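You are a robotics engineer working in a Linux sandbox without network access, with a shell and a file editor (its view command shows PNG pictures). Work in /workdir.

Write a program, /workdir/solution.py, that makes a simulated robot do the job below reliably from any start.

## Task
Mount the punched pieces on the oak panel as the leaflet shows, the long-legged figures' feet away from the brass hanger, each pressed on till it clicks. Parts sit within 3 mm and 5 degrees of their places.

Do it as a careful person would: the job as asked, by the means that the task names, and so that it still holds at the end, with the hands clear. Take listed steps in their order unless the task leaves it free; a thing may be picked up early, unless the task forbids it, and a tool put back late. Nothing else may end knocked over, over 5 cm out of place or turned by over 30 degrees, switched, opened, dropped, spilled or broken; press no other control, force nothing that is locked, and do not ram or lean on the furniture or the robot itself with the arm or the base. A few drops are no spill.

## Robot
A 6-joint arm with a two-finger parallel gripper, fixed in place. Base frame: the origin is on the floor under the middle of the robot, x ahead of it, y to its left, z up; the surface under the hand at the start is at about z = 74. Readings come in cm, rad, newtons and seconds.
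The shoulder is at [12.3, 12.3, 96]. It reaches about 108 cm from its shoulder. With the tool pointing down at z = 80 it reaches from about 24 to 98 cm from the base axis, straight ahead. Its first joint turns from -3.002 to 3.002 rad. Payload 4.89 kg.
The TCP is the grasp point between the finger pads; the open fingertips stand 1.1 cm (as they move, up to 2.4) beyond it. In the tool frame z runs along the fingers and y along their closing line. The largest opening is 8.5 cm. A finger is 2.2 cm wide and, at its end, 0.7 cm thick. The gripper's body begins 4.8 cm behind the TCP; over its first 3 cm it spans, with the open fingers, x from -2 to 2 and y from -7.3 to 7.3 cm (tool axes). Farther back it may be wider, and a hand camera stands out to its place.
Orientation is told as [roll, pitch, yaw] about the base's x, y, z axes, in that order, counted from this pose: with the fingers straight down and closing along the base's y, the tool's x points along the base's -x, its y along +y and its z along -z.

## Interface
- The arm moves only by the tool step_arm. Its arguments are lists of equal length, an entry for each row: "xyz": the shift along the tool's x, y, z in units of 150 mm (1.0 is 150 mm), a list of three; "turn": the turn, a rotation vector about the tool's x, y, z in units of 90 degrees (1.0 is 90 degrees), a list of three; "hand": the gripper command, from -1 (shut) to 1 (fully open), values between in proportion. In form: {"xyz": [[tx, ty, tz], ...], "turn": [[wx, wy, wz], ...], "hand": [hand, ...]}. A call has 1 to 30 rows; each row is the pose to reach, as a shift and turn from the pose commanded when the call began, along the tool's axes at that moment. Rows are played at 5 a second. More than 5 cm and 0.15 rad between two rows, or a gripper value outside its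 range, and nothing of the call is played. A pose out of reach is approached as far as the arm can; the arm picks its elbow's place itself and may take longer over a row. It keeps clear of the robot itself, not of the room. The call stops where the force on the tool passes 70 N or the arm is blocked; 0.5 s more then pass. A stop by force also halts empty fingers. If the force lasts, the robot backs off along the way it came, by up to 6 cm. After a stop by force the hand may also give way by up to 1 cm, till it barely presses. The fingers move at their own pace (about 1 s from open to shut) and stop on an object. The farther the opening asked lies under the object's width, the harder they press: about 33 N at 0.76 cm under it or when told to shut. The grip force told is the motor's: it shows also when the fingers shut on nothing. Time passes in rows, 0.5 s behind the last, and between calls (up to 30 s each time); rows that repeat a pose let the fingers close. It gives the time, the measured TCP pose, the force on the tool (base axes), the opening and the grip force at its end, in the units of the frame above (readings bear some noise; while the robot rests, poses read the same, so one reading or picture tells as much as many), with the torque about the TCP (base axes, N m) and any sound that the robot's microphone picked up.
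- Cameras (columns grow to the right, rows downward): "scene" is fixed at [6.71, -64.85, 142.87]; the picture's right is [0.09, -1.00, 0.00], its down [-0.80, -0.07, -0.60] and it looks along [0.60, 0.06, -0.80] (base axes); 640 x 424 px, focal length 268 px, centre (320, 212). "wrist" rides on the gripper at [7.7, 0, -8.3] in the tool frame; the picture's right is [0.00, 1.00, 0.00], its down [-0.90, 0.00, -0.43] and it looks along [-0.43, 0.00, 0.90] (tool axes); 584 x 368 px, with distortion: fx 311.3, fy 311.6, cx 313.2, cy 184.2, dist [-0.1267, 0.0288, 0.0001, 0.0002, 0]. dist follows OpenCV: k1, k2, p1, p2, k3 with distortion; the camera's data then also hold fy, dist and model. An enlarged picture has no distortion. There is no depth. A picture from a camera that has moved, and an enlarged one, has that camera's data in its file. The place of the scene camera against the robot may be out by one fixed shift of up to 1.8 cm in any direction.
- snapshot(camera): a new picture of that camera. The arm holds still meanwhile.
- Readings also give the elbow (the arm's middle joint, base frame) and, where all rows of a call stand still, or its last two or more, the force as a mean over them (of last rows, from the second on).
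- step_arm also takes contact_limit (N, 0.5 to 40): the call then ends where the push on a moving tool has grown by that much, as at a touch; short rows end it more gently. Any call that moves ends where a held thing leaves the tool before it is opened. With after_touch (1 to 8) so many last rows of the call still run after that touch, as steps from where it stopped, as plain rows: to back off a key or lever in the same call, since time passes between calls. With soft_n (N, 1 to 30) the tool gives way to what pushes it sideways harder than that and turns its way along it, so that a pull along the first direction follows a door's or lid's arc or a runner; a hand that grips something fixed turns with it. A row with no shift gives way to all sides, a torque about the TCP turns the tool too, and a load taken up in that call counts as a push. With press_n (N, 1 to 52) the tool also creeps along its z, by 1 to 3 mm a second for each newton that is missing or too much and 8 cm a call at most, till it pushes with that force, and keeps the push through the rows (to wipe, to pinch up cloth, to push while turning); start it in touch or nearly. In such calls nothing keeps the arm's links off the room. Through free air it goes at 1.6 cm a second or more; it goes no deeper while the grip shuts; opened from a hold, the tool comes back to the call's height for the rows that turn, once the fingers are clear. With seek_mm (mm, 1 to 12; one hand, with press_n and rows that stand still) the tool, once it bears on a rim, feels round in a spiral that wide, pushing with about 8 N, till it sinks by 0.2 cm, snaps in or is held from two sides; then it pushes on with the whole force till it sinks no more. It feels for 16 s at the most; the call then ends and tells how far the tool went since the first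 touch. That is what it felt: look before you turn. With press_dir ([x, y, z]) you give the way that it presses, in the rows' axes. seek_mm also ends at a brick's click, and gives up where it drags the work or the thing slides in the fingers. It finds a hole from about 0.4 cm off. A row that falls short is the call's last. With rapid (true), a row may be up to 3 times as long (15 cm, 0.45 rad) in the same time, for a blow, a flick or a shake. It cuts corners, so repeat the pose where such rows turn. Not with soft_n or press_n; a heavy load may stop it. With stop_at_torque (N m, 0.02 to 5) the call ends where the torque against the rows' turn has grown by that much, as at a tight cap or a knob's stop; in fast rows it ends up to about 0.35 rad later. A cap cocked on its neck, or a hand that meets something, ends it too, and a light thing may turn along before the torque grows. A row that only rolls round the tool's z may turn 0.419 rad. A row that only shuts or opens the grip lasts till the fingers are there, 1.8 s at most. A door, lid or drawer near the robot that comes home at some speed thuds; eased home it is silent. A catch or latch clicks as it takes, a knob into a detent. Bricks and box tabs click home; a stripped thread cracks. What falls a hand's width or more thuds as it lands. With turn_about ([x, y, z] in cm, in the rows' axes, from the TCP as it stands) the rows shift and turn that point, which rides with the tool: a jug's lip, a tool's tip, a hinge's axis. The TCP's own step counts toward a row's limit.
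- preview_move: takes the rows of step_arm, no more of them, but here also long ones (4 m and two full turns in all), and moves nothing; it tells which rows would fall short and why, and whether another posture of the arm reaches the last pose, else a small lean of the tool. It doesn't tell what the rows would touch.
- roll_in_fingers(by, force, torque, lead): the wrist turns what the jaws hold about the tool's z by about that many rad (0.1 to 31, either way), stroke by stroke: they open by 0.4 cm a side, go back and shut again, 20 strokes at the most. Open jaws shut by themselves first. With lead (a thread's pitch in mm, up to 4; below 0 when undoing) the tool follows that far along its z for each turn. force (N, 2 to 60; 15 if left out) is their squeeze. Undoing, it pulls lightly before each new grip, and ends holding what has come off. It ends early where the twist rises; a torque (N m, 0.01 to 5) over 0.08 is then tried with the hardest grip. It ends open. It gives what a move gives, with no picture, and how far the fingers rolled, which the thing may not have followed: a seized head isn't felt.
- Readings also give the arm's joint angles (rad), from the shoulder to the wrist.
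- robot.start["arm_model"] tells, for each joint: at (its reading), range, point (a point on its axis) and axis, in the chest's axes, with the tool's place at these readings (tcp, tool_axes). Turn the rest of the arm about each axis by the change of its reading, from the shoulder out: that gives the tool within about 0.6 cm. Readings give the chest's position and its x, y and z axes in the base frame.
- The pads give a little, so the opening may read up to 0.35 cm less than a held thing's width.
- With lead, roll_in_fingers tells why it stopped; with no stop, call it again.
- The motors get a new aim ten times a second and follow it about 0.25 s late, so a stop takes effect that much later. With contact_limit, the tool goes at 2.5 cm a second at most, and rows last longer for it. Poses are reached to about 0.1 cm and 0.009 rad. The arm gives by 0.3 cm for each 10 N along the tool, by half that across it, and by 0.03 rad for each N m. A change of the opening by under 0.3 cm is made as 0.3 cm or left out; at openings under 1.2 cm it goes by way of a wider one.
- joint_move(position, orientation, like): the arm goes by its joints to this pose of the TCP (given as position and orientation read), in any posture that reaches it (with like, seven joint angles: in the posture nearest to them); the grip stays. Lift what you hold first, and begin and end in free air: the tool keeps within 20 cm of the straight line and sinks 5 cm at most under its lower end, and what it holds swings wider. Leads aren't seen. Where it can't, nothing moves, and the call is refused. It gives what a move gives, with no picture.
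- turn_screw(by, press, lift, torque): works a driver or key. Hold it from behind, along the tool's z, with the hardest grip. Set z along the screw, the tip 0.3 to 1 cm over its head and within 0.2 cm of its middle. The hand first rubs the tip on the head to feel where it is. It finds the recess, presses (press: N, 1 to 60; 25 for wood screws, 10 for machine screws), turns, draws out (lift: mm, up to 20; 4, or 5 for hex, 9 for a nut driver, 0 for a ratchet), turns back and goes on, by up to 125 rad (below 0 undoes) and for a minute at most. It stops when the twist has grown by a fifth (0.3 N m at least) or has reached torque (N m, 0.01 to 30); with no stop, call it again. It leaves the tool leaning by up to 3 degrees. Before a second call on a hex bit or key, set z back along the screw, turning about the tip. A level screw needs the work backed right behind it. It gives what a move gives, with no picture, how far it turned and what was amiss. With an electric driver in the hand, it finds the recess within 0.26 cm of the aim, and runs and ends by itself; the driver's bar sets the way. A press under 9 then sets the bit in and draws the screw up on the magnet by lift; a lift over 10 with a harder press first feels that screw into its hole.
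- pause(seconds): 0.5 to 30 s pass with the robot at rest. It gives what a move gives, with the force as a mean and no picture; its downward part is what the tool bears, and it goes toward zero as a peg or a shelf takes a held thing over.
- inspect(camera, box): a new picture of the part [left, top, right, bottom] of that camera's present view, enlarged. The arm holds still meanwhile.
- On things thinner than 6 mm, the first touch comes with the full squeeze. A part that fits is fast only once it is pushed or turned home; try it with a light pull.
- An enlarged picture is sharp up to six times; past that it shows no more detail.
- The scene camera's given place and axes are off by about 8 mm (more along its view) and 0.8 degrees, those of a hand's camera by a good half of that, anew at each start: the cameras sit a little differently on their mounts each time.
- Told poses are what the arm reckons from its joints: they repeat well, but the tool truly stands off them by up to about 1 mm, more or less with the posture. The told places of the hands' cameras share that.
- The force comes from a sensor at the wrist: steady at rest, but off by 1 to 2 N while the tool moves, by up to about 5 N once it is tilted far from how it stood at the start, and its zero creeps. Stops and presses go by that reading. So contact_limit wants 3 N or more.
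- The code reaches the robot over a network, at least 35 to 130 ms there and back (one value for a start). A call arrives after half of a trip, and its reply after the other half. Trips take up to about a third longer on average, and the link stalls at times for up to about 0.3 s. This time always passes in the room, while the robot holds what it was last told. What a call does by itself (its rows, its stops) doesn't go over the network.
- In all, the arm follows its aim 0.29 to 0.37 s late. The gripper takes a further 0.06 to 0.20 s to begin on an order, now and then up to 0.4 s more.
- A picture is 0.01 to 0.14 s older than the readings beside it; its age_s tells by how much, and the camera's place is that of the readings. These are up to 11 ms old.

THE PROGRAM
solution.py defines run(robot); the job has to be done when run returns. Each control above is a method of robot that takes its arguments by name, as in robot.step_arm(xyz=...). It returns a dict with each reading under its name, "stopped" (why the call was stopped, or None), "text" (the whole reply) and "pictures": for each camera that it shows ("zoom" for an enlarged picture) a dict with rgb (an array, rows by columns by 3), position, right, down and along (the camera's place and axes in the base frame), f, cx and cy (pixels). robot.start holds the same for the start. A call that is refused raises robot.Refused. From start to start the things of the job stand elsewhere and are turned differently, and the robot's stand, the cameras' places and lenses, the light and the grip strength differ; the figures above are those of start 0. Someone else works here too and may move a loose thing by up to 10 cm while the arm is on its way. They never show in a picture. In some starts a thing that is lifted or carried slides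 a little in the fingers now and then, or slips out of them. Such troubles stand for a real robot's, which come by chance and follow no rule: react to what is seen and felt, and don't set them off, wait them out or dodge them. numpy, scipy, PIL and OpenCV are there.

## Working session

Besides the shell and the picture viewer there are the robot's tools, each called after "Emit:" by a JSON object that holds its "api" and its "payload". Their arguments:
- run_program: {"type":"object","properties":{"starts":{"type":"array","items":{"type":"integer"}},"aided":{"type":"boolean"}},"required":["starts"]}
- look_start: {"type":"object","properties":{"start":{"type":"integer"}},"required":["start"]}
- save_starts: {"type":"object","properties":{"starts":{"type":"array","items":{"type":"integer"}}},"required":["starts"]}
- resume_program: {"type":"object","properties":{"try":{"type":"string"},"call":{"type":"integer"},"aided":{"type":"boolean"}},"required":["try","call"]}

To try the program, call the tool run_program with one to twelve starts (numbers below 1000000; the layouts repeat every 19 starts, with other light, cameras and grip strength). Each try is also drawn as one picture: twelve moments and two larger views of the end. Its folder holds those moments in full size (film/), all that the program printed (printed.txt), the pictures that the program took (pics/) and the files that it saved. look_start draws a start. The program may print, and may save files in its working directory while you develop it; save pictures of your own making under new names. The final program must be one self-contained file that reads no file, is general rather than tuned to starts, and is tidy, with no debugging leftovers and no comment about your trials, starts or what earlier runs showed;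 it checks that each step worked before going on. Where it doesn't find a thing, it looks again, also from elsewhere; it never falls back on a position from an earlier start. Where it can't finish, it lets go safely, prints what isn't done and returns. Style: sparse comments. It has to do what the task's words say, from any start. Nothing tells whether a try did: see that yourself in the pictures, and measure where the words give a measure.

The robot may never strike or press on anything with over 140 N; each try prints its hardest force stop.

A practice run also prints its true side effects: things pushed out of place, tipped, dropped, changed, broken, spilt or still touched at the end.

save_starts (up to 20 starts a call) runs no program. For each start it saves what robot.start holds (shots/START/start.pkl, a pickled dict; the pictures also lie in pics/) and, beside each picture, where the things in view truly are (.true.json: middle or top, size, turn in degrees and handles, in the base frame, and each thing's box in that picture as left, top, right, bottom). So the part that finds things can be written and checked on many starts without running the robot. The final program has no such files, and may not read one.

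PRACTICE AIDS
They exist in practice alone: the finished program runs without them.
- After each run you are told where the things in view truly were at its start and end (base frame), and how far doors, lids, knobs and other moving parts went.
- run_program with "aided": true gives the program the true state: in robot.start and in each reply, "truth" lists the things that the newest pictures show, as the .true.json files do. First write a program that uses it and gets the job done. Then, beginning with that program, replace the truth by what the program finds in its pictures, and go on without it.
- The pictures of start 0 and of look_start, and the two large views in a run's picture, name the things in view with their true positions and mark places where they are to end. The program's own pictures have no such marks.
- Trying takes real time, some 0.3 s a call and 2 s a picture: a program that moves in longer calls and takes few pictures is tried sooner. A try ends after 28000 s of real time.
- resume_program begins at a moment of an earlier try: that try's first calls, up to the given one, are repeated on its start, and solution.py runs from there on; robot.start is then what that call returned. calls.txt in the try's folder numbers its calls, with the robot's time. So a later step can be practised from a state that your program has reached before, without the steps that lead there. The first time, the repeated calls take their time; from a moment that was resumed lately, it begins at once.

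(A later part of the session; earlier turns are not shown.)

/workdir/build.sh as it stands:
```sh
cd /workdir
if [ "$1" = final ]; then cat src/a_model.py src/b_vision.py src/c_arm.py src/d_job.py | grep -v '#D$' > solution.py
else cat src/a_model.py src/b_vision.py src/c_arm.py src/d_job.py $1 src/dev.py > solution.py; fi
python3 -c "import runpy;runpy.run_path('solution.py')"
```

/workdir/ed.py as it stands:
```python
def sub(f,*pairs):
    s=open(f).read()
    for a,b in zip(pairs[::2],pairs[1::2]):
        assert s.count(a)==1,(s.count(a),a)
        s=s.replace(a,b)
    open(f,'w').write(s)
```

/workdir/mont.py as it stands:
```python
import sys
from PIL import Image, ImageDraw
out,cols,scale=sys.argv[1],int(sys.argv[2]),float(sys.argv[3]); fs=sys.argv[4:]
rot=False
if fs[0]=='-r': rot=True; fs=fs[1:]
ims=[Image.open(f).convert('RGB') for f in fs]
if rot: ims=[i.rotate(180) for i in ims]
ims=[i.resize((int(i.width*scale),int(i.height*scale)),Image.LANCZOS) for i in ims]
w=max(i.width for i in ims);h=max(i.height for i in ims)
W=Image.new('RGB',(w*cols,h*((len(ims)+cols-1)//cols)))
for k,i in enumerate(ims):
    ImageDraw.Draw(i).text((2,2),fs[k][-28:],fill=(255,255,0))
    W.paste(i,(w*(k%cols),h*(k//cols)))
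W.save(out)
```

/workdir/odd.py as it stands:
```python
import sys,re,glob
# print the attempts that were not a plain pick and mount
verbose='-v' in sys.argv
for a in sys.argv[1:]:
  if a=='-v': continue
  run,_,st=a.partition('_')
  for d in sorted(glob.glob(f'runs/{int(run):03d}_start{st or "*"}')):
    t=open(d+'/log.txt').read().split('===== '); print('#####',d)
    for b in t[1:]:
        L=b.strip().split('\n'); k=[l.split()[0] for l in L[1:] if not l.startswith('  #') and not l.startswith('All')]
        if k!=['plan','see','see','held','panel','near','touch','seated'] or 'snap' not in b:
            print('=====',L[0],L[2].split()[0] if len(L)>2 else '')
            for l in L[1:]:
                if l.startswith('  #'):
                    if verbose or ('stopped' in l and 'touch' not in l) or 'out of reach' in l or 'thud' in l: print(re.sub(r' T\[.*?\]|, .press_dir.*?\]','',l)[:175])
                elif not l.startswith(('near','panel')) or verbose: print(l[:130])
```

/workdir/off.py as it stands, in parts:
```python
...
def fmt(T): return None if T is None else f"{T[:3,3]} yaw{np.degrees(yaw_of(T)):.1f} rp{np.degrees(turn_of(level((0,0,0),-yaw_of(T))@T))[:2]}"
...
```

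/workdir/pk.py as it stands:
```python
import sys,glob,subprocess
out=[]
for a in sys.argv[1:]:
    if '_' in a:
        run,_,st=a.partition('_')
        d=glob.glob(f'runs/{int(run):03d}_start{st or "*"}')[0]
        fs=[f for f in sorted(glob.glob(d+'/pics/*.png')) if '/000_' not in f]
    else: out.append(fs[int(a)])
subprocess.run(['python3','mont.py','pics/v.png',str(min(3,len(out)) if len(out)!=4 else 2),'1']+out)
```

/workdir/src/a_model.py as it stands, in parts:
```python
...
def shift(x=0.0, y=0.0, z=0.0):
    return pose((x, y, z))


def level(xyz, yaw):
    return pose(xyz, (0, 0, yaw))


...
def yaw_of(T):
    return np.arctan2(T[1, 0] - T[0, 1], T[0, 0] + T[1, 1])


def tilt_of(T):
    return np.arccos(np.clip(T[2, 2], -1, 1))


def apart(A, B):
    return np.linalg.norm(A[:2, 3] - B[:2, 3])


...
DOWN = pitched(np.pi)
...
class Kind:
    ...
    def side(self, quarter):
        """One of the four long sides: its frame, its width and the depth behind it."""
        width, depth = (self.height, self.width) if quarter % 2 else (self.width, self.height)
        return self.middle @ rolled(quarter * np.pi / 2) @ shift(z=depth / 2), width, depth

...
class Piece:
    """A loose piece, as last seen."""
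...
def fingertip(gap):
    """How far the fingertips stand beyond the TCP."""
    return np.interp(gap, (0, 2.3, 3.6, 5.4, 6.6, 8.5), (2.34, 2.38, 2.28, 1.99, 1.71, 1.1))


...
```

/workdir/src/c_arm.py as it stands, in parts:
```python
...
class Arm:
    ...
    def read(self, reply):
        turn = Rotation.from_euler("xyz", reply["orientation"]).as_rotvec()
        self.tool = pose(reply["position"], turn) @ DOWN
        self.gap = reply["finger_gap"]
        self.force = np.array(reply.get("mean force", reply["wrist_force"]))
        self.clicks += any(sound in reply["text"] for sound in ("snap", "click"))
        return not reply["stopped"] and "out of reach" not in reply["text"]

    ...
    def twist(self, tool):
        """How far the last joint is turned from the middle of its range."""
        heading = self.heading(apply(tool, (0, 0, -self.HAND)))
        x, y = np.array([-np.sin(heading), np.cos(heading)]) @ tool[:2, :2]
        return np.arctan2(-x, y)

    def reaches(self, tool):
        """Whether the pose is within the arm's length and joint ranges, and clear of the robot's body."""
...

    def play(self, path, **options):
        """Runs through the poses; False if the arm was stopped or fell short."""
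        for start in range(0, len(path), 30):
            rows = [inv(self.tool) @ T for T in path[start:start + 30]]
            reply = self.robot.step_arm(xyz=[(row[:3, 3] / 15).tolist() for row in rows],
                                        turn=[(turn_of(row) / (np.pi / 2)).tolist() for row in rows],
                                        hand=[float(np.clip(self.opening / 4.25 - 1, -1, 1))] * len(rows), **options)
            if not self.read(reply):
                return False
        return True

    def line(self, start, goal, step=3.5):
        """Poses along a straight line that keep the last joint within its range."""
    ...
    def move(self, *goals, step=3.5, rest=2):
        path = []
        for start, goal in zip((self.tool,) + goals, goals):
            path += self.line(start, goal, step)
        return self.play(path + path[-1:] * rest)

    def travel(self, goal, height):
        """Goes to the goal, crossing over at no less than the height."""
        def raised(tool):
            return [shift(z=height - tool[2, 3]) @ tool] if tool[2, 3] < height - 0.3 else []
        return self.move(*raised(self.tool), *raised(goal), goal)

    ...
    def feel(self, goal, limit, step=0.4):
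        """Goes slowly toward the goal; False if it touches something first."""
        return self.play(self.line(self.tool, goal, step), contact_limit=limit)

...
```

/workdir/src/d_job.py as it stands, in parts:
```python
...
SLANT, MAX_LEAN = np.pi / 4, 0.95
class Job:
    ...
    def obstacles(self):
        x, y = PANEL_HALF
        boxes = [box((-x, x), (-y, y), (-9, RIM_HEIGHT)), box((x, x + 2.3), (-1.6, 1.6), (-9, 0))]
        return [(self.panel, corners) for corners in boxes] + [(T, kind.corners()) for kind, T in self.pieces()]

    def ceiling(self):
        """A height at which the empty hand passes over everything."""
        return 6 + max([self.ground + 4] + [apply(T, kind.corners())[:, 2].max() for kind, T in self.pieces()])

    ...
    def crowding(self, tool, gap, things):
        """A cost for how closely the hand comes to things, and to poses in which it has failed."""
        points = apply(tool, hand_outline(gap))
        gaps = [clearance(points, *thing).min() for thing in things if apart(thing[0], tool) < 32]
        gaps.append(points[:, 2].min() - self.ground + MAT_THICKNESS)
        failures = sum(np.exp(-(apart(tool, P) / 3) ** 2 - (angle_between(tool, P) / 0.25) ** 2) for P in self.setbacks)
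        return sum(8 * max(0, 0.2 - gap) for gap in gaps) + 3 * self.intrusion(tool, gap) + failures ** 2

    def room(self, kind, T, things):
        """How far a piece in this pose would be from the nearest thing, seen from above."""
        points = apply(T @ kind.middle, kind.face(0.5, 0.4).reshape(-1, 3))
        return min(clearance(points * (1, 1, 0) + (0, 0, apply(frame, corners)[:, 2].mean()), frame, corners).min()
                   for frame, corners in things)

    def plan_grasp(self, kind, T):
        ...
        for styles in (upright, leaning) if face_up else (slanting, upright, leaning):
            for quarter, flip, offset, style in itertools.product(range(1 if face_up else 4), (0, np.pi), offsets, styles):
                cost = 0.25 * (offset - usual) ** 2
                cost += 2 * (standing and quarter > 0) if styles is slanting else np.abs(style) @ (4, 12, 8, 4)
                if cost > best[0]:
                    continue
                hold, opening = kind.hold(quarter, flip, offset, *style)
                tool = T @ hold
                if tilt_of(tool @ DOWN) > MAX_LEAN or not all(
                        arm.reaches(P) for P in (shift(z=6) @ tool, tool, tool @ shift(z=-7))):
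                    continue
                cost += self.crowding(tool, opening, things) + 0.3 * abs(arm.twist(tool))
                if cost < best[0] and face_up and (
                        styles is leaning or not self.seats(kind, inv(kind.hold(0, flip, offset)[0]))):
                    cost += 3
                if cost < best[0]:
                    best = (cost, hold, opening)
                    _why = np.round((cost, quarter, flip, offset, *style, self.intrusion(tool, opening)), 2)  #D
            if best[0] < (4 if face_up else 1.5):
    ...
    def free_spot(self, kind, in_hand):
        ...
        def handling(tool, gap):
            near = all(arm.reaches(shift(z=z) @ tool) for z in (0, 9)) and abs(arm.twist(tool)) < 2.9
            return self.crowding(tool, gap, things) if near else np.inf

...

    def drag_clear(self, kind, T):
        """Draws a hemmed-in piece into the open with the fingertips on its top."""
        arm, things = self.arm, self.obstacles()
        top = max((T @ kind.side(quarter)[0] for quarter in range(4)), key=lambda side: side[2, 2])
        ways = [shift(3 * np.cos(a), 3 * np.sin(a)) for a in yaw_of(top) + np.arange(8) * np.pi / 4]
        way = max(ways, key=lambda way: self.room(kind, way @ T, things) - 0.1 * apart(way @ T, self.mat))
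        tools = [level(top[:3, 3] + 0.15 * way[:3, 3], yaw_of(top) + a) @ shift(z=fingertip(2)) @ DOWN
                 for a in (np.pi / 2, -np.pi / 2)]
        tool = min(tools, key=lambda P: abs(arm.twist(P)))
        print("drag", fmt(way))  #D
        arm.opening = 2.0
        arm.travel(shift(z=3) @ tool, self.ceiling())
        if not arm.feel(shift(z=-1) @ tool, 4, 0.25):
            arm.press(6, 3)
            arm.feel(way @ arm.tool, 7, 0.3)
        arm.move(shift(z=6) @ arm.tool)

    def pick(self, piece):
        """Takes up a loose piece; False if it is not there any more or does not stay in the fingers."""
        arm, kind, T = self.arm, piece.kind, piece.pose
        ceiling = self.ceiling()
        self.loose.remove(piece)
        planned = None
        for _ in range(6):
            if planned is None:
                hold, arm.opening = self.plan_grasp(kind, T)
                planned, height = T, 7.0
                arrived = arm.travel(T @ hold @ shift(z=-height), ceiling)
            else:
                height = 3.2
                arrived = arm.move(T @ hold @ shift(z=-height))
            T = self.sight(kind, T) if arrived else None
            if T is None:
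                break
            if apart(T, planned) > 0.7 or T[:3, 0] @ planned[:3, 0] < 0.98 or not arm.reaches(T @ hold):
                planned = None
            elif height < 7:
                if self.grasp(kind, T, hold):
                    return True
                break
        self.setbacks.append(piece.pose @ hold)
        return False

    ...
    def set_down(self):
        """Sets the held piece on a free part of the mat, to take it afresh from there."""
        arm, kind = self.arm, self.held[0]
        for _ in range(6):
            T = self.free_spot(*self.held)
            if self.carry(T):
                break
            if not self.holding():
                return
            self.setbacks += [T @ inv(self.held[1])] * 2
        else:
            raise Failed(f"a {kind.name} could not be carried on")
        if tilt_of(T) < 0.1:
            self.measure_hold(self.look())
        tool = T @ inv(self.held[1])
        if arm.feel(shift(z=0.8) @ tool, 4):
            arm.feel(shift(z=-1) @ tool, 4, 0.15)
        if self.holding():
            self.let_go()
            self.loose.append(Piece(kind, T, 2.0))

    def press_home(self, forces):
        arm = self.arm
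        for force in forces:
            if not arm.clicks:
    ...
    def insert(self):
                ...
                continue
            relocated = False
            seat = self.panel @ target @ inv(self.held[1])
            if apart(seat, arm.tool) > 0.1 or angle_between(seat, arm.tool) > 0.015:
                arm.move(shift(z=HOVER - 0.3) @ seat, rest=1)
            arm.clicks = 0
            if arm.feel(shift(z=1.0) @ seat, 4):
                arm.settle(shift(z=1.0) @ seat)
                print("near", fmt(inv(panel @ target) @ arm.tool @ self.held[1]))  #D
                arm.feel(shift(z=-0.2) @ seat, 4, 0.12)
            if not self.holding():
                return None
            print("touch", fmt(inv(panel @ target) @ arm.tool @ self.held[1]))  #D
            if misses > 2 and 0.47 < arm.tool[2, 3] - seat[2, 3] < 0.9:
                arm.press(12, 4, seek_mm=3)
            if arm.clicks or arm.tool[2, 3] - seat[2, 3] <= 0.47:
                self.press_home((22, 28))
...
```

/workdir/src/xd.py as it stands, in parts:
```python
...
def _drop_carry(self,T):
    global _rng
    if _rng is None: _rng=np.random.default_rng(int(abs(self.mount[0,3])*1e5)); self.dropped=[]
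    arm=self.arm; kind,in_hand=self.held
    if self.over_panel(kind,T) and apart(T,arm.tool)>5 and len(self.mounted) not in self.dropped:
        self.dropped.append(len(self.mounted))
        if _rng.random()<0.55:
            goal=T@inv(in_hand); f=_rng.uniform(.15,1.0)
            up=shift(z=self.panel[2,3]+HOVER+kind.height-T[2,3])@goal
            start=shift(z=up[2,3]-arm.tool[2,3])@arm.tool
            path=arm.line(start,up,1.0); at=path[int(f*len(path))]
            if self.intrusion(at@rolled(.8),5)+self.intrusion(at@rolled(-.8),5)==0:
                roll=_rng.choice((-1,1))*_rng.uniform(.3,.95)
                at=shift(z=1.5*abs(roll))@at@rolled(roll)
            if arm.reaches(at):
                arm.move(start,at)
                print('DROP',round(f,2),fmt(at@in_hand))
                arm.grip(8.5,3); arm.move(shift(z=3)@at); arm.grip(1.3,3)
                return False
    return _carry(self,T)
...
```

```bash
cd /workdir && python3 pk.py 17_31 13 15 16; sed -n 75,78p runs/017_start31/log.txt; grep -c '^drag' runs/0*/log.txt | grep -v ':0'
```

```text
  #42 t111.2 n17 {'contact_limit': 4} p[50.57, -32.03, 79.3] o[-0.002, 0.003, -2.429] F[0.0, 0.1, 1.2] T[-0.03, 0.0, 0.02] g1.95/0.5 stopped in row 13: touch
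  #43 t112.6 n3 {'press_n': 6, 'press_dir': [-0.002999995500001903, 0.0019999896666796834, 0.9999935000130415]} p[50.45, -32.04, 78.89] o[-0.003, 0.003, -2.429] F[0.13, -0.23, 0.73] T[0.08, 0.07, 0.02] g1.95/0.1
  #44 t115.5 n11 {'contact_limit': 7} p[52.43, -34.31, 78.94] o[-0.003, 0.003, -2.429] F[-0.3, -0.8, 0.0] T[0.11, -0.03, 0.02] g1.95/0.1
  #45 t117.0 n4  p[52.42, -34.3, 84.95] o[-0.002, -0.003, -2.43] F[-0.77, -0.58, 0.94] T[0.07, -0.1, 0.03] g1.95/0.0
runs/012_start14/log.txt:24
runs/012_start7/log.txt:1
runs/017_start31/log.txt:15
runs/017_start36/log.txt:1
runs/017_start37/log.txt:1
```

View /workdir/pics/v.png

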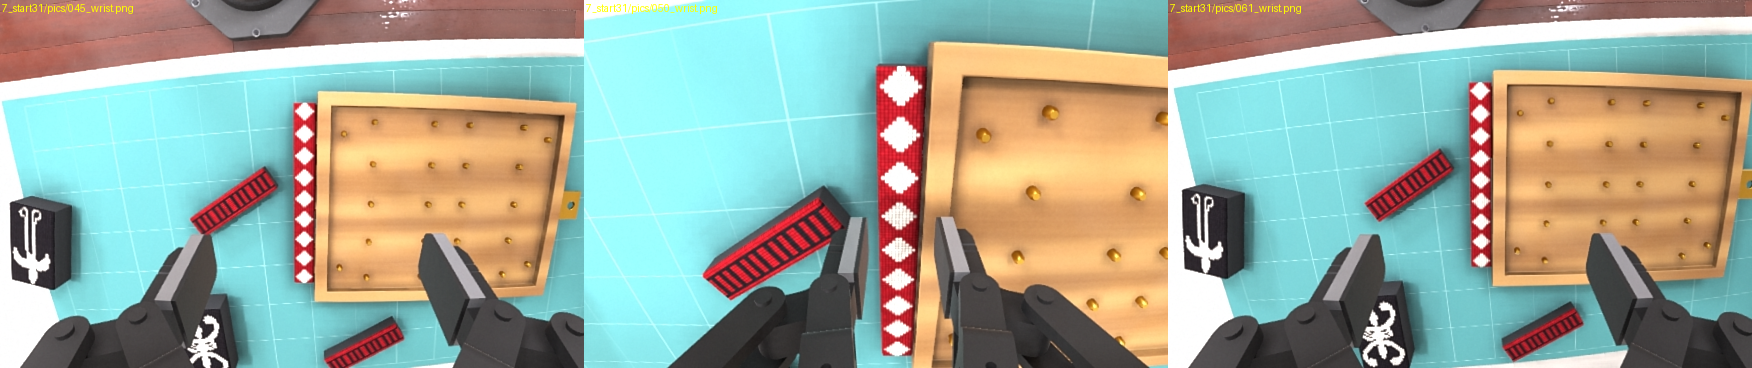

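```bash
cd /workdir && python3 - <<'E'
s=open('src/d_job.py').read()
a=s.index('    def drag_clear('); b=s.index('    def pick(')
s=s[:a]+'''    def drag_clear(self, kind, T):
        """Draws a hemmed-in piece into the open with the fingertips on its top."""
        arm, things = self.arm, self.obstacles()
        fixed = things[:len(things) - len(self.loose)]

        def merit(way):
            rooms = [min(self.room(kind, way @ T, these), 1.5) for these in (fixed, things)]
            return rooms[0] + 0.4 * rooms[1] - 0.03 * apart(way @ T, self.mat)

        top = max((T @ kind.side(quarter)[0] for quarter in range(4)), key=lambda side: side[2, 2])
        ways = [shift(2.5 * np.cos(a), 2.5 * np.sin(a)) for a in yaw_of(top) + np.arange(8) * np.pi / 4]
        way = sorted(ways, key=merit, reverse=True)[len(self.setbacks) // 2 % 3]
        tools = [level(top[:3, 3] + 0.15 * way[:3, 3], yaw_of(top) + a) @ shift(x, 0, fingertip(2)) @ DOWN
                 for a in (np.pi / 2, -np.pi / 2) for x in (0, -0.5, 0.5)]
        tool = min(tools, key=lambda P: self.crowding(P, 2, things) + abs(arm.twist(P)) + apart(P, top))
        print("drag", fmt(way))  #D
        arm.opening = 2.0
        arm.travel(shift(z=3) @ tool, self.ceiling())
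        if not arm.feel(shift(z=-1) @ tool, 4, 0.25):
            arm.play([arm.tool] * 5 + arm.line(arm.tool, way @ arm.tool, 0.3), press_n=6)
        arm.move(shift(z=6) @ arm.tool)

'''+s[b:]
open('src/d_job.py','w').write(s)
E
sed -i 's/inv(panel @ target) @ arm.tool/inv(self.panel @ target) @ arm.tool/' src/d_job.py
sh build.sh src/xd.py
```

```text
(no output)
```

Emit:
{"api": "run_program", "payload": {"starts": [20,26,31,79,46,61], "aided": true}}

```text
start 20: the program ran to its end; ended at 986 s after 439 calls; force stops 0; side effects: none; picture: runs/021_start20/film.png
truly, at the start (base frame, cm): oak panel middle [47.4, -23.5, 75.7], turned -135.0 degrees; diamond border middle [58.8, 2.8, 75.5], turned 106.0 degrees; diamond border middle [25.6, -18.5, 75.5], turned 42.0 degrees; red ladder strip middle [56.7, -7.4, 75.5], turned -135.0 degrees; red ladder strip middle [64.4, 15.0, 75.5], turned 126.0 degrees; red ladder strip middle [19.7, -44.1, 75.5], turned -20.0 degrees; red ladder strip middle [34.9, -34.4, 75.5], turned -128.0 degrees; yellow ladder strip middle [69.4, 5.4, 75.5], turned -139.0 degrees; yellow ladder strip middle [27.7, -36.4, 75.5], turned 40.0 degrees; horned figure block middle [83.9, 7.1, 76.3], turned 82.0 degrees; horned figure block middle [24.9, -63.8, 76.3], turned 14.0 degrees; long-legged figure block middle [73.8, -7.5, 76.1], turned 104.0 degrees; long-legged figure block middle [35.2, -45.9, 76.1], turned 21.0 degrees; teal project board middle [46.2, -22.3, 74.3], turned -135.0 degrees
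truly, at the end (base frame, cm): oak panel middle [47.4, -23.5, 75.7], turned -135.0 degrees; diamond border middle [38.9, -15.1, 77.1], turned 45.0 degrees; diamond border middle [54.3, -30.3, 77.1], turned 45.0 degrees; red ladder strip middle [55.8, -20.3, 77.1], turned 45.0 degrees; red ladder strip middle [44.3, -31.9, 77.1], turned 45.0 degrees; red ladder strip middle [37.4, -25.1, 77.1], turned -135.0 degrees; yellow ladder strip middle [50.0, -26.1, 77.1], turned -135.0 degrees; yellow ladder strip middle [43.1, -19.3, 77.1], turned -134.0 degrees; horned figure block middle [47.2, -29.0, 77.9], turned -134.0 degrees; horned figure block middle [52.9, -23.2, 77.9], turned -135.0 degrees; long-legged figure block middle [46.5, -16.5, 82.1], turned -45.0 degrees; long-legged figure block middle [46.0, -16.4, 77.7], turned -134.0 degrees
Stopped: a long-legged figure block was not found. Not mounted: 1 x long-legged figure block. tries 26 snaps 11 lay 7
real 948 cpu 192 pics 129

start 26: the program ran to its end; ended at 763 s after 375 calls; force stops 0; side effects: none; picture: runs/021_start26/film.png
truly, at the start (base frame, cm): oak panel middle [58.3, -19.3, 75.7], turned -135.0 degrees; diamond border middle [70.9, 7.7, 75.5], turned -8.0 degrees; diamond border middle [38.4, -27.9, 75.5], turned 115.0 degrees; red ladder strip middle [66.7, -1.9, 75.5], turned 47.0 degrees; red ladder strip middle [101.6, 3.5, 75.5], turned 37.0 degrees; red ladder strip middle [26.3, -32.5, 75.5], turned 109.0 degrees; red ladder strip middle [54.4, -39.5, 75.5], turned 6.0 degrees; yellow ladder strip middle [85.8, 12.7, 75.5], turned 2.0 degrees; yellow ladder strip middle [19.8, -44.4, 75.5], turned -94.0 degrees; horned figure block middle [77.1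, -12.8, 76.3], turned -173.0 degrees; horned figure block middle [45.2, -45.0, 76.3], turned 45.0 degrees; long-legged figure block middle [85.7, -5.2, 76.1], turned 132.0 degrees; long-legged figure block middle [38.7, -49.9, 76.1], turned 40.0 degrees; teal project board middle [57.1, -18.1, 74.3], turned -135.0 degrees
truly, at the end (base frame, cm): oak panel middle [58.3, -19.3, 75.7], turned -135.0 degrees; diamond border middle [49.8, -10.9, 77.1], turned 45.0 degrees; diamond border middle [65.1, -26.1, 77.1], turned -135.0 degrees; red ladder strip middle [59.8, -9.3, 77.1], turned 45.0 degrees; red ladder strip middle [66.6, -16.1, 77.1], turned -135.0 degrees; red ladder strip middle [48.3, -20.9, 77.1], turned -135.0 degrees; red ladder strip middle [55.2, -27.7, 77.1], turned 45.0 degrees; yellow ladder strip middle [54.0, -15.1, 77.1], turned -135.0 degrees; yellow ladder strip middle [60.9, -21.9, 77.1], turned 45.0 degrees; horned figure block middle [63.8, -19.0, 77.9], turned -134.0 degrees; horned figure block middle [58.0, -24.8, 77.9], turned -135.0 degrees; long-legged figure block middle [56.9, -12.2, 77.7], turned -135.0 degrees; long-legged figure block middle [51.2, -18.0, 77.7], turned -135.0 degrees; teal project board middle [57.2, -18.1, 74.3], turned -135.0 degrees; panel leaflet middle [84.9, -39.1, 87.3], turned -125.0 degrees
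All twelve pieces are mounted. tries 24 snaps 12 lay 5
real 727 cpu 83 pics 97

start 31: the program ran to its end; ended at 943 s after 381 calls; force stops 0; side effects: wp red0 on the floor; picture: runs/021_start31/film.png
truly, at the start (base frame, cm): oak panel middle [62.4, -21.7, 75.7], turned -50.0 degrees; diamond border middle [76.4, 5.6, 75.5], turned -135.0 degrees; diamond border middle [27.7, -39.5, 75.5], turned -126.0 degrees; red ladder strip middle [74.8, 11.3, 75.5], turned 146.0 degrees; red ladder strip middle [107.7, -8.3, 75.5], turned 103.0 degrees; red ladder strip middle [67.4, -40.9, 75.5], turned 162.0 degrees; red ladder strip middle [45.0, -36.8, 75.5], turned 164.0 degrees; yellow ladder strip middle [94.5, 3.9, 75.5], turned -29.0 degrees; yellow ladder strip middle [53.0, -62.8, 75.5], turned -126.0 degrees; horned figure block middle [81.4, -3.6, 76.3], turned -133.0 degrees; horned figure block middle [52.4, -51.7, 76.3], turned 45.0 degrees; long-legged figure block middle [93.9, -15.6, 76.1], turned -18.0 degrees; long-legged figure block middle [30.7, -55.4, 76.1], turned -151.0 degrees; teal project board middle [64.4, -24.8, 74.3], turned -135.0 degrees
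truly, at the end (base frame, cm): oak panel middle [62.4, -21.8, 75.7], turned -50.0 degrees; diamond border middle [69.8, -15.5, 77.1], turned 130.0 degrees; diamond border middle [53.3, -29.5, 77.1], turned 130.0 degrees; red ladder strip middle [59.9, -13.1, 77.1], turned 130.0 degrees; red ladder strip middle [70.5, -25.6, 77.1], turned 130.0 degrees; red ladder strip middle [63.1, -31.8, 77.1], turned 130.0 degrees; yellow ladder strip middle [94.5, 3.9, 75.5], turned -29.0 degrees; yellow ladder strip middle [53.0, -62.8, 75.5], turned -126.0 degrees; horned figure block middle [81.4, -3.6, 76.3], turned -133.0 degrees; horned figure block middle [52.4, -51.7, 76.3], turned 45.0 degrees; long-legged figure block middle [93.9, -15.6, 76.1], turned -18.0 degrees; long-legged figure block middle [30.7, -55.4, 76.1], turned -151.0 degrees; panel leaflet middle [83.1, -51.4, 87.3], turned -134.0 degrees
Stopped: a red ladder strip was not found. Not mounted: 1 x red ladder strip, 2 x yellow ladder strip, 2 x horned figure block, 2 x long-legged figure block. tries 14 snaps 5 lay 3
real 940 cpu 247 pics 144

start 79: the program ran to its end; ended at 917 s after 424 calls; force stops 0; side effects: none; picture: runs/021_start79/film.png
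truly, at the start (base frame, cm): oak panel middle [47.9, -36.6, 75.7], turned -135.0 degrees; diamond border middle [67.1, -4.6, 75.5], turned -58.0 degrees; diamond border middle [18.7, -45.1, 75.5], turned -119.0 degrees; red ladder strip middle [66.0, -33.5, 75.5], turned -121.0 degrees; red ladder strip middle [86.4, -23.0, 75.4], turned 164.0 degrees; red ladder strip middle [45.1, -59.1, 75.5], turned -44.0 degrees; red ladder strip middle [38.3, -51.9, 75.5], turned -17.0 degrees; yellow ladder strip middle [74.5, -2.0, 75.5], turned -152.0 degrees; yellow ladder strip middle [23.5, -68.8, 75.5], turned 157.0 degrees; horned figure block middle [62.4, -16.3, 76.3], turned 38.0 degrees; horned figure block middle [34.7, -62.3, 76.3], turned 45.0 degrees; long-legged figure block middle [71.1, -25.9, 76.1], turned 42.0 degrees; long-legged figure block middle [10.0, -61.9, 76.1], turned -80.0 degrees; teal project board middle [46.7, -35.4, 74.3], turned -135.0 degrees
truly, at the end (base frame, cm): oak panel middle [47.9, -36.6, 75.7], turned -135.0 degrees; diamond border middle [39.5, -28.1, 77.1], turned 45.0 degrees; diamond border middle [54.8, -43.4, 77.1], turned 45.0 degrees; red ladder strip middle [37.9, -38.1, 77.1], turned 45.0 degrees; red ladder strip middle [49.5, -26.6, 77.1], turned -135.0 degrees; red ladder strip middle [56.3, -33.4, 77.1], turned 45.0 degrees; red ladder strip middle [44.8, -45.0, 77.1], turned 45.0 degrees; yellow ladder strip middle [43.7, -32.4, 77.1], turned -135.0 degrees; yellow ladder strip middle [50.5, -39.2, 77.1], turned -135.0 degrees; horned figure block middle [47.7, -42.1, 77.9], turned -135.0 degrees; horned figure block middle [53.4, -36.3, 77.9], turned -135.0 degrees; long-legged figure block middle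 [40.8, -35.3, 77.7], turned -135.0 degrees; long-legged figure block middle [46.6, -29.5, 77.7], turned -135.0 degrees; teal project board middle [46.8, -35.4, 74.3], turned -135.0 degrees; panel leaflet middle [69.3, -61.2, 87.3], turned -127.0 degrees
All twelve pieces are mounted. tries 26 snaps 12 lay 6
real 871 cpu 138 pics 120

start 46: the program ran to its end; ended at 1433 s after 694 calls; force stops 0; side effects: none; picture: runs/021_start46/film.png
truly, at the start (base frame, cm): oak panel middle [64.9, -34.1, 75.7], turned -135.0 degrees; diamond border middle [86.9, 3.6, 75.5], turned 103.0 degrees; diamond border middle [38.4, -37.9, 75.5], turned -109.0 degrees; red ladder strip middle [67.1, -9.7, 75.5], turned 130.0 degrees; red ladder strip middle [102.6, -19.3, 75.5], turned 167.0 degrees; red ladder strip middle [47.1, -50.6, 75.5], turned 123.0 degrees; red ladder strip middle [58.4, -53.1, 75.5], turned -135.0 degrees; yellow ladder strip middle [99.6, -6.0, 75.5], turned 128.0 degrees; yellow ladder strip middle [41.1, -64.2, 75.5], turned 124.0 degrees; horned figure block middle [78.7, -9.1, 76.3], turned -45.0 degrees; horned figure block middle [51.6, -59.8, 76.3], turned 45.0 degrees; long-legged figure block middle [86.4, -29.2, 76.1], turned -14.0 degrees; long-legged figure block middle [29.0, -52.2, 76.1], turned -129.0 degrees
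truly, at the end (base frame, cm): oak panel middle [65.0, -34.1, 75.7], turned -135.0 degrees; diamond border middle [56.5, -25.6, 77.1], turned 45.0 degrees; diamond border middle [71.7, -41.0, 77.1], turned -135.0 degrees; red ladder strip middle [73.3, -31.0, 77.1], turned -136.0 degrees; red ladder strip middle [66.5, -24.1, 77.1], turned -135.0 degrees; red ladder strip middle [61.7, -42.5, 77.1], turned -135.0 degrees; red ladder strip middle [54.9, -35.6, 77.1], turned 45.0 degrees; yellow ladder strip middle [60.7, -29.9, 77.1], turned 45.0 degrees; yellow ladder strip middle [67.5, -36.7, 77.1], turned 45.0 degrees; horned figure block middle [72.8, -18.9, 79.4], turned -91.0 degrees; horned figure block middle [64.6, -39.6, 77.9], turned -135.0 degrees; long-legged figure block middle [86.4, -29.2, 76.1], turned -14.0 degrees; long-legged figure block middle [29.0, -52.2, 76.1], turned -129.0 degrees; teal project board middle [63.8, -33.0, 74.3], turned -135.0 degrees
Stopped: a horned figure block did not go on in several tries. Not mounted: 1 x horned figure block, 2 x long-legged figure block. tries 51 snaps 9 lay 35
real 1300 cpu 161 pics 164

start 61: the program ran to its end; ended at 499 s after 270 calls; force stops 0; side effects: none; picture: runs/021_start61/film.png
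truly, at the start (base frame, cm): oak panel middle [47.4, -14.0, 75.7], turned 59.0 degrees; diamond border middle [60.0, 14.1, 75.5], turned -128.0 degrees; diamond border middle [26.9, -54.0, 75.5], turned -134.0 degrees; red ladder strip middle [65.9, 1.7, 75.5], turned -179.0 degrees; red ladder strip middle [89.3, -6.2, 75.4], turned -146.0 degrees; red ladder strip middle [21.3, -25.0, 75.5], turned 128.0 degrees; red ladder strip middle [35.8, -34.9, 75.5], turned 60.0 degrees; yellow ladder strip middle [76.1, 10.9, 75.5], turned -145.0 degrees; yellow ladder strip middle [15.4, -53.9, 75.5], turned -148.0 degrees; horned figure block middle [75.5, -7.2, 76.3], turned 47.0 degrees; horned figure block middle [37.5, -56.5, 76.3], turned -110.0 degrees; long-legged figure block middle [86.8, 5.9, 76.1], turned 149.0 degrees; long-legged figure block middle [21.6, -45.4, 76.1], turned 28.0 degrees
truly, at the end (base frame, cm): oak panel middle [47.4, -14.0, 75.7], turned 59.0 degrees; diamond border middle [57.6, -20.1, 77.1], turned -121.0 degrees; diamond border middle [39.1, -9.0, 77.1], turned -121.0 degrees; red ladder strip middle [56.7, -10.1, 77.1], turned -121.0 degrees; red ladder strip middle [48.3, -24.0, 77.1], turned -121.0 degrees; red ladder strip middle [48.5, -5.1, 77.1], turned -121.0 degrees; red ladder strip middle [40.0, -19.0, 77.1], turned 59.0 degrees; yellow ladder strip middle [52.5, -17.1, 77.1], turned -121.0 degrees; yellow ladder strip middle [44.2, -12.1, 77.1], turned -121.0 degrees; horned figure block middle [46.3, -8.6, 77.9], turned 59.0 degrees; horned figure block middle [42.1, -15.5, 77.9], turned 59.0 degrees; long-legged figure block middle [54.6, -13.6, 77.7], turned 59.0 degrees; long-legged figure block middle [50.4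, -20.5, 77.7], turned 59.0 degrees; teal project board middle [46.8, -21.3, 74.3], turned -135.0 degrees; panel leaflet middle [75.6, -41.8, 87.3], turned -138.0 degrees
All twelve pieces are mounted. tries 15 snaps 12 lay 0
real 506 cpu 56 pics 68
```

```bash
cd /workdir && python3 odd.py 21_46 | grep -v '^see \|^known' | cut -c1-140 | awk '/===== horned/{f=1} f' | sed -n 1,70p; echo; python3 odd.py 21_31 | grep  '^=====\|^DROP\|^drag\|thud' | cut -c1-140
```

```text
===== horned figure block 8 #395
plan 0.33 0.0 0.0 0.0 0.0 0.0 0.0 0.0 0.0
DROP 0.52 [ 73.96 -23.16  84.7 ] yaw-4.9 rp[-27.39   0.19]
===== horned figure block 8 #406
plan 0.85 0.0 0.0 0.0 0.0 0.0 0.0 0.0 0.0
held [-0.32 -0.06 -0.78] yaw0.4 rp[-0.37  0.16] was [ 0.02 -0.02 -0.74] yaw-0.1 rp[-0.14  0.26] 0.998 0.99
touch [-0.01  0.02  0.14] yaw-0.0 rp[ 0.09 -0.01]
seated [-0.01 -0.01  0.07] yaw-0.1 rp[-0.04 -0.21] 0.998 1
===== horned figure block 9 #423
plan 0.02 0.0 0.0 0.0 0.0 0.0 0.0 0.0 0.0
DROP 0.34 [ 73.71 -27.24  85.33] yaw-33.2 rp[44.89  0.09]
===== horned figure block 9 #434
stray [ 77.51 -23.47  77.27] yaw126.1 rp[0. 0.]
outline [ 76.67 -23.32  77.52] yaw126.9 rp[89.99 -1.22] [0.97 0.03 1.  ] [0.02 0.94 1.  ]
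evidence 0.022886109897766176
evidence -0.003919391761813144
plan 0.81 3.0 0.0 0.0 0.79 0.0 0.0 0.0 0.0
outline [ 76.68 -23.24  77.49] yaw127.1 rp[89.99 -1.44] [0.97 0.02 1.  ] [0.01 0.91 1.  ]
outline [ 76.67 -23.2   77.45] yaw125.4 rp[90.    0.19] [0.98 0.02 1.  ] [-0.    0.93  1.  ]
lay [ 74.13 -18.82  79.4 ] yaw-179.8 rp[ -0. -90.] 0.18
===== horned figure block 9 #452
plan 2.14 2.0 0.0 0.0 0.79 0.0 0.0 0.0 0.0
outline [ 72.34 -18.6   79.44] yaw-178.4 rp[  0.3 -89.4] [1. 0. 1.] [0.01 0.92 1.  ]
outline [ 72.23 -18.57  79.49] yaw-176.1 rp[ -0.15 -90.04] [0.99 0.   1.  ] [-0.04  0.95  1.  ]
lay [ 74.13 -18.82  79.4 ] yaw-179.8 rp[ -0. -90.] 0.03
===== horned figure block 9 #463
plan 2.14 2.0 0.0 0.0 0.79 0.0 0.0 0.0 0.0
outline [ 72.6  -18.74  79.42] yaw-178.9 rp[  0.33 -89.67] [0.99 0.   1.  ] [0.02 0.91 1.  ]
outline [ 72.52 -18.74  79.47] yaw-176.9 rp[ -0.13 -90.84] [0.99 0.   1.  ] [-0.02  0.96  1.  ]
lay [ 74.13 -18.82  79.4 ] yaw-179.8 rp[ -0. -90.] 0.02
===== horned figure block 9 #474
plan 2.14 2.0 0.0 0.0 0.79 0.0 0.0 0.0 0.0
outline [ 72.65 -18.8   79.44] yaw-178.9 rp[  0.34 -90.02] [0.99 0.   1.  ] [-0.    0.92  1.  ]
outline [ 72.58 -18.87  79.53] yaw179.9 rp[ -0.26 -90.46] [0.99 0.   1.  ] [-0.01  0.93  1.  ]
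lay [ 74.13 -18.82  79.4 ] yaw-179.8 rp[ -0. -90.] 0.01
===== horned figure block 9 #485
plan 2.14 2.0 0.0 0.0 0.79 0.0 0.0 0.0 0.0
outline [ 72.58 -18.73  79.42] yaw-178.2 rp[  0.29 -89.43] [1. 0. 1.] [0.03 0.9  1.  ]
outline [ 72.51 -18.7   79.48] yaw-176.4 rp[ -0.17 -90.45] [0.99 0.   1.  ] [-0.03  0.94  1.  ]
lay [ 74.13 -18.82  79.4 ] yaw-179.8 rp[ -0. -90.] 0.02
===== horned figure block 9 #496
plan 2.14 2.0 0.0 0.0 0.79 0.0 0.0 0.0 0.0
outline [ 72.6  -18.72  79.44] yaw-179.0 rp[  0.39 -89.71] [1. 0. 1.] [0.   0.92 1.  ]
outline [ 72.48 -18.7   79.54] yaw-177.4 rp[  0.14 -90.03] [0.99 0.   1.  ] [-0.04  0.95  1.  ]
lay [ 74.13 -18.82  79.4 ] yaw-179.8 rp[ -0. -90.] 0.02
===== horned figure block 9 #507
plan 2.14 2.0 0.0 0.0 0.79 0.0 0.0 0.0 0.0
outline [ 72.6  -18.81  79.44] yaw-178.1 rp[ -0.13 -89.7 ] [0.99 0.   1.  ] [-0.    0.92  1.  ]
outline [ 72.54 -18.82  79.46] yaw-177.6 rp[  0.18 -90.07] [0.99 0.01 1.  ] [0.01 0.91 1.  ]
lay [ 74.13 -18.82  79.4 ] yaw-179.8 rp[ -0. -90.] 0.02
===== horned figure block 9 #518
plan 2.14 2.0 0.0 0.0 0.79 0.0 0.0 0.0 0.0
outline [ 72.57 -18.82  79.46] yaw180.0 rp[  0.6  -90.44] [0.99 0.   1.  ] [-0.01  0.93  1.  ]
outline [ 72.52 -18.79  79.5 ] yaw-177.9 rp[  0.2 -90.4] [0.99 0.   1.  ] [-0.03  0.96  1.  ]
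lay [ 74.13 -18.82  79.4 ] yaw-179.8 rp[ -0. -90.] 0.01
===== horned figure block 9 #529
plan 2.14 2.0 0.0 0.0 0.79 0.0 0.0 0.0 0.0
outline [ 72.52 -18.67  79.42] yaw-178.6 rp[ -0.19 -89.52] [0.99 0.01 1.  ] [0.02 0.9  1.  ]
outline [ 72.55 -18.67  79.47] yaw-178.9 rp[  0.63 -90.1 ] [0.99 0.   1.  ] [0.01 0.92 1.  ]
lay [ 74.13 -18.82  79.4 ] yaw-179.8 rp[ -0. -90.] 0.01
===== horned figure block 9 #540
plan 2.14 2.0 0.0 0.0 0.79 0.0 0.0 0.0 0.0
outline [ 72.54 -18.79  79.45] yaw-178.0 rp[  0.27 -90.11] [0.99 0.   1.  ] [0.   0.92 1.  ]
outline [ 72.46 -18.79  79.51] yaw-177.0 rp[  0.22 -90.96] [0.99 0.   1.  ] [-0.02  0.95  1.  ]
lay [ 74.13 -18.82  79.4 ] yaw-179.8 rp[ -0. -90.] 0.02
===== horned figure block 9 #551
plan 2.14 2.0 0.0 0.0 0.79 0.0 0.0 0.0 0.0
outline [ 72.73 -18.79  79.45] yaw177.7 rp[  0.05 -89.67] [0.99 0.   1.  ] [0.01 0.93 1.  ]
outline [ 72.69 -18.73  79.47] yaw178.7 rp[  0.73 -89.96] [0.97 0.   1.  ] [0.02 0.91 1.  ]
lay [ 74.13 -18.82  79.4 ] yaw-179.8 rp[ -0. -90.] 0.02

===== diamond border 0 #17
DROP 0.33 [ 37.45 -36.6   83.16] yaw80.7 rp[-34.03  -0.26]
===== diamond border 1 #42
===== diamond border 1 #45
DROP 0.26 [ 43.4  -34.53  82.63] yaw98.5 rp[-18.47  -0.03]
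===== diamond border 1 #75
===== diamond border 1 #93
===== red ladder strip 3 #139
DROP 0.35 [ 68.63 -35.32  82.07] yaw60.2 rp[-0.18  0.1 ]
===== red ladder strip 3 #150
===== red ladder strip 4 #167
DROP 0.18 [70.89  6.83 84.08] yaw53.0 rp[53.29 -0.16]
  #174 t369.0 n3  p[71.83, 6.01, 84.97] o[0.93, 0.0, 0.925] F[-1.33, -0.08, 2.99] g8.53/0.1 heard: thud, thud
===== red ladder strip 4 #178
===== red ladder strip 4 #248
===== red ladder strip 5 #324
```

```bash
cd /workdir && grep -v '^  #.* t[0-9]' runs/021_start20/log.txt | awk '/===== long-legged figure block 11/{f=1} f' | cut -c1-130 | sed -n 1,32p
```

```text
===== long-legged figure block 11
plan 0.78 0.0 0.0 0.0 0.0 0.0 0.0 0.0 0.0
  #367 snapshot pic96
see [74.01 -7.46 77.8 ] yaw-166.3 rp[ 0.17 -0.09] 0.999 1.0
  #369 snapshot pic97
see [74.   -7.43 77.8 ] yaw-166.3 rp[ 0.15 -0.  ] 0.999 1.0
DROP 0.95 [ 42.07 -21.22  85.43] yaw-47.7 rp[53.95 -0.03]
===== long-legged figure block 11
  #377 snapshot pic98
  #379 snapshot pic99
  #381 snapshot pic100
  #383 snapshot pic101
stray [ 59.56 -46.79  77.27] yaw45.2 rp[0. 0.]
  #385 snapshot pic102
  #387 snapshot pic103
  #389 snapshot pic104
outline [ 60.5  -46.99  78.3 ] yaw115.4 rp[-18.99  94.16] [0.57 0.43 1.  ] [0.08 0.92 1.  ]
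outline [ 60.49 -46.98  78.27] yaw115.8 rp[-18.54  94.17] [0.57 0.43 1.  ] [0.09 0.91 1.  ]
outline [ 52.09 -53.86  77.5 ] yaw144.9 rp[25.33 94.91] [0.66 0.32 1.  ] [0.21 0.72 1.  ]
  #391 snapshot pic105
  #393 snapshot pic106
stray [ 55.64 -12.61  77.27] yaw152.3 rp[0. 0.]
  #395 snapshot pic107
  #397 snapshot pic108
  #399 snapshot pic109
  #401 snapshot pic110
stray [ 51.01 -54.16  77.27] yaw135.2 rp[0. 0.]
  #403 snapshot pic111
  #405 snapshot pic112
  #407 snapshot pic113
outline [ 52.23 -53.33  78.02] yaw131.4 rp[ 5.37 91.17] [0.69 0.31 1.  ] [0.14 0.86 1.  ]
outline [ 52.31 -52.7   78.07] yaw127.4 rp[-7.62 85.65] [0.68 0.32 1.  ] [0.1 0.9 1. ]
```

```bash
cd /workdir && python3 - <<'E'
from ed import sub
sub('src/c_arm.py','''    def play(self, path''','''    def can_work_at(self, tool):
        """Whether the arm reaches the pose, and also the way in and out."""
        return all(self.reaches(T) for T in (tool, shift(z=6) @ tool, tool @ shift(z=-7)))

    def play(self, path''')
sub('src/d_job.py',
'''                if tilt_of(tool @ DOWN) > MAX_LEAN or not all(
                        arm.reaches(P) for P in (shift(z=6) @ tool, tool, tool @ shift(z=-7))):
''','''                if tilt_of(tool @ DOWN) > MAX_LEAN or not arm.can_work_at(tool):
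''',
'''            near = all(arm.reaches(shift(z=z) @ tool) for z in (0, 9)) and abs(arm.twist(tool)) < 2.9
''','''            near = arm.can_work_at(tool) and arm.can_work_at(tool @ shift(z=-2.5)) and abs(arm.twist(tool)) < 2.9
''',
'''            self.loose.append(Piece(kind, T, 2.0))

    def press_home''','''            self.loose.append(Piece(kind, T, 2.0))
            if tilt_of(T) > 0.1:
                self.setbacks.append(tool)

    def press_home''')
E
python3 pk.py 21_20 98 99 100 106 107 108
```

```text
(no output)
```

View /workdir/pics/v.png

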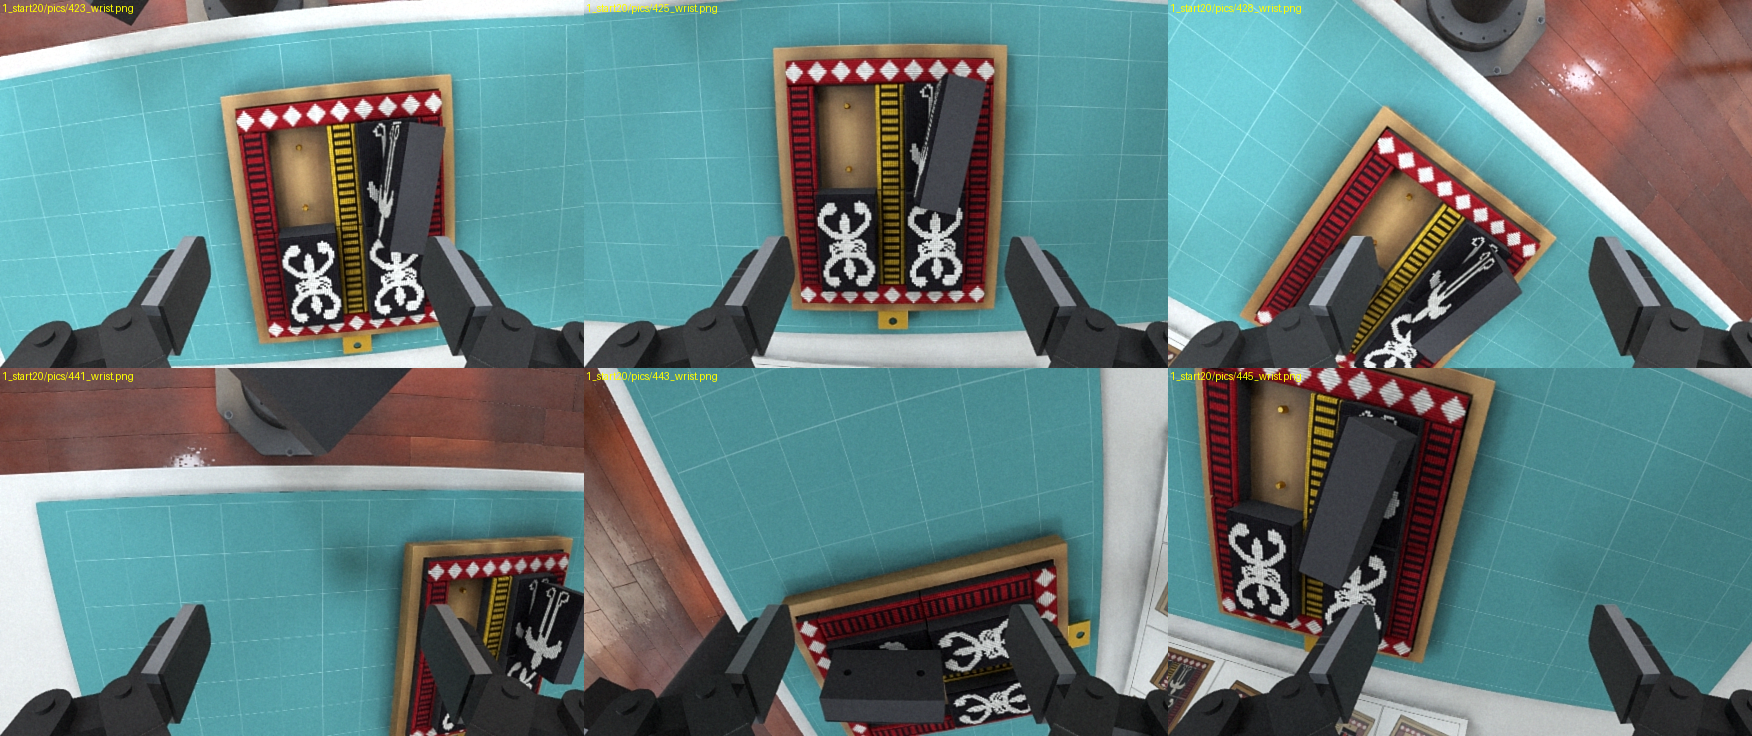

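```bash
cd /workdir && sed -e 's/f=_rng.uniform(.15,1.0)/f=np.clip(1-_rng.uniform(.5,11)\/apart(T@inv(in_hand),arm.tool),.1,.99)/' -e 's/_rng.uniform(.3,.95)/_rng.uniform(0,.12)/' -e 's/at@rolled(roll)$/at@rolled(roll)@pitched(_rng.uniform(-.1,.1))/' src/xd.py > src/xe.py && diff src/xd.py src/xe.py; sh build.sh src/xe.py
```

```text
12c12
<             goal=T@inv(in_hand); f=_rng.uniform(.15,1.0)
---
>             goal=T@inv(in_hand); f=np.clip(1-_rng.uniform(.5,11)/apart(T@inv(in_hand),arm.tool),.1,.99)
17,18c17,18
<                 roll=_rng.choice((-1,1))*_rng.uniform(.3,.95)
<                 at=shift(z=1.5*abs(roll))@at@rolled(roll)
---
>                 roll=_rng.choice((-1,1))*_rng.uniform(0,.12)
>                 at=shift(z=1.5*abs(roll))@at@rolled(roll)@pitched(_rng.uniform(-.1,.1))
```

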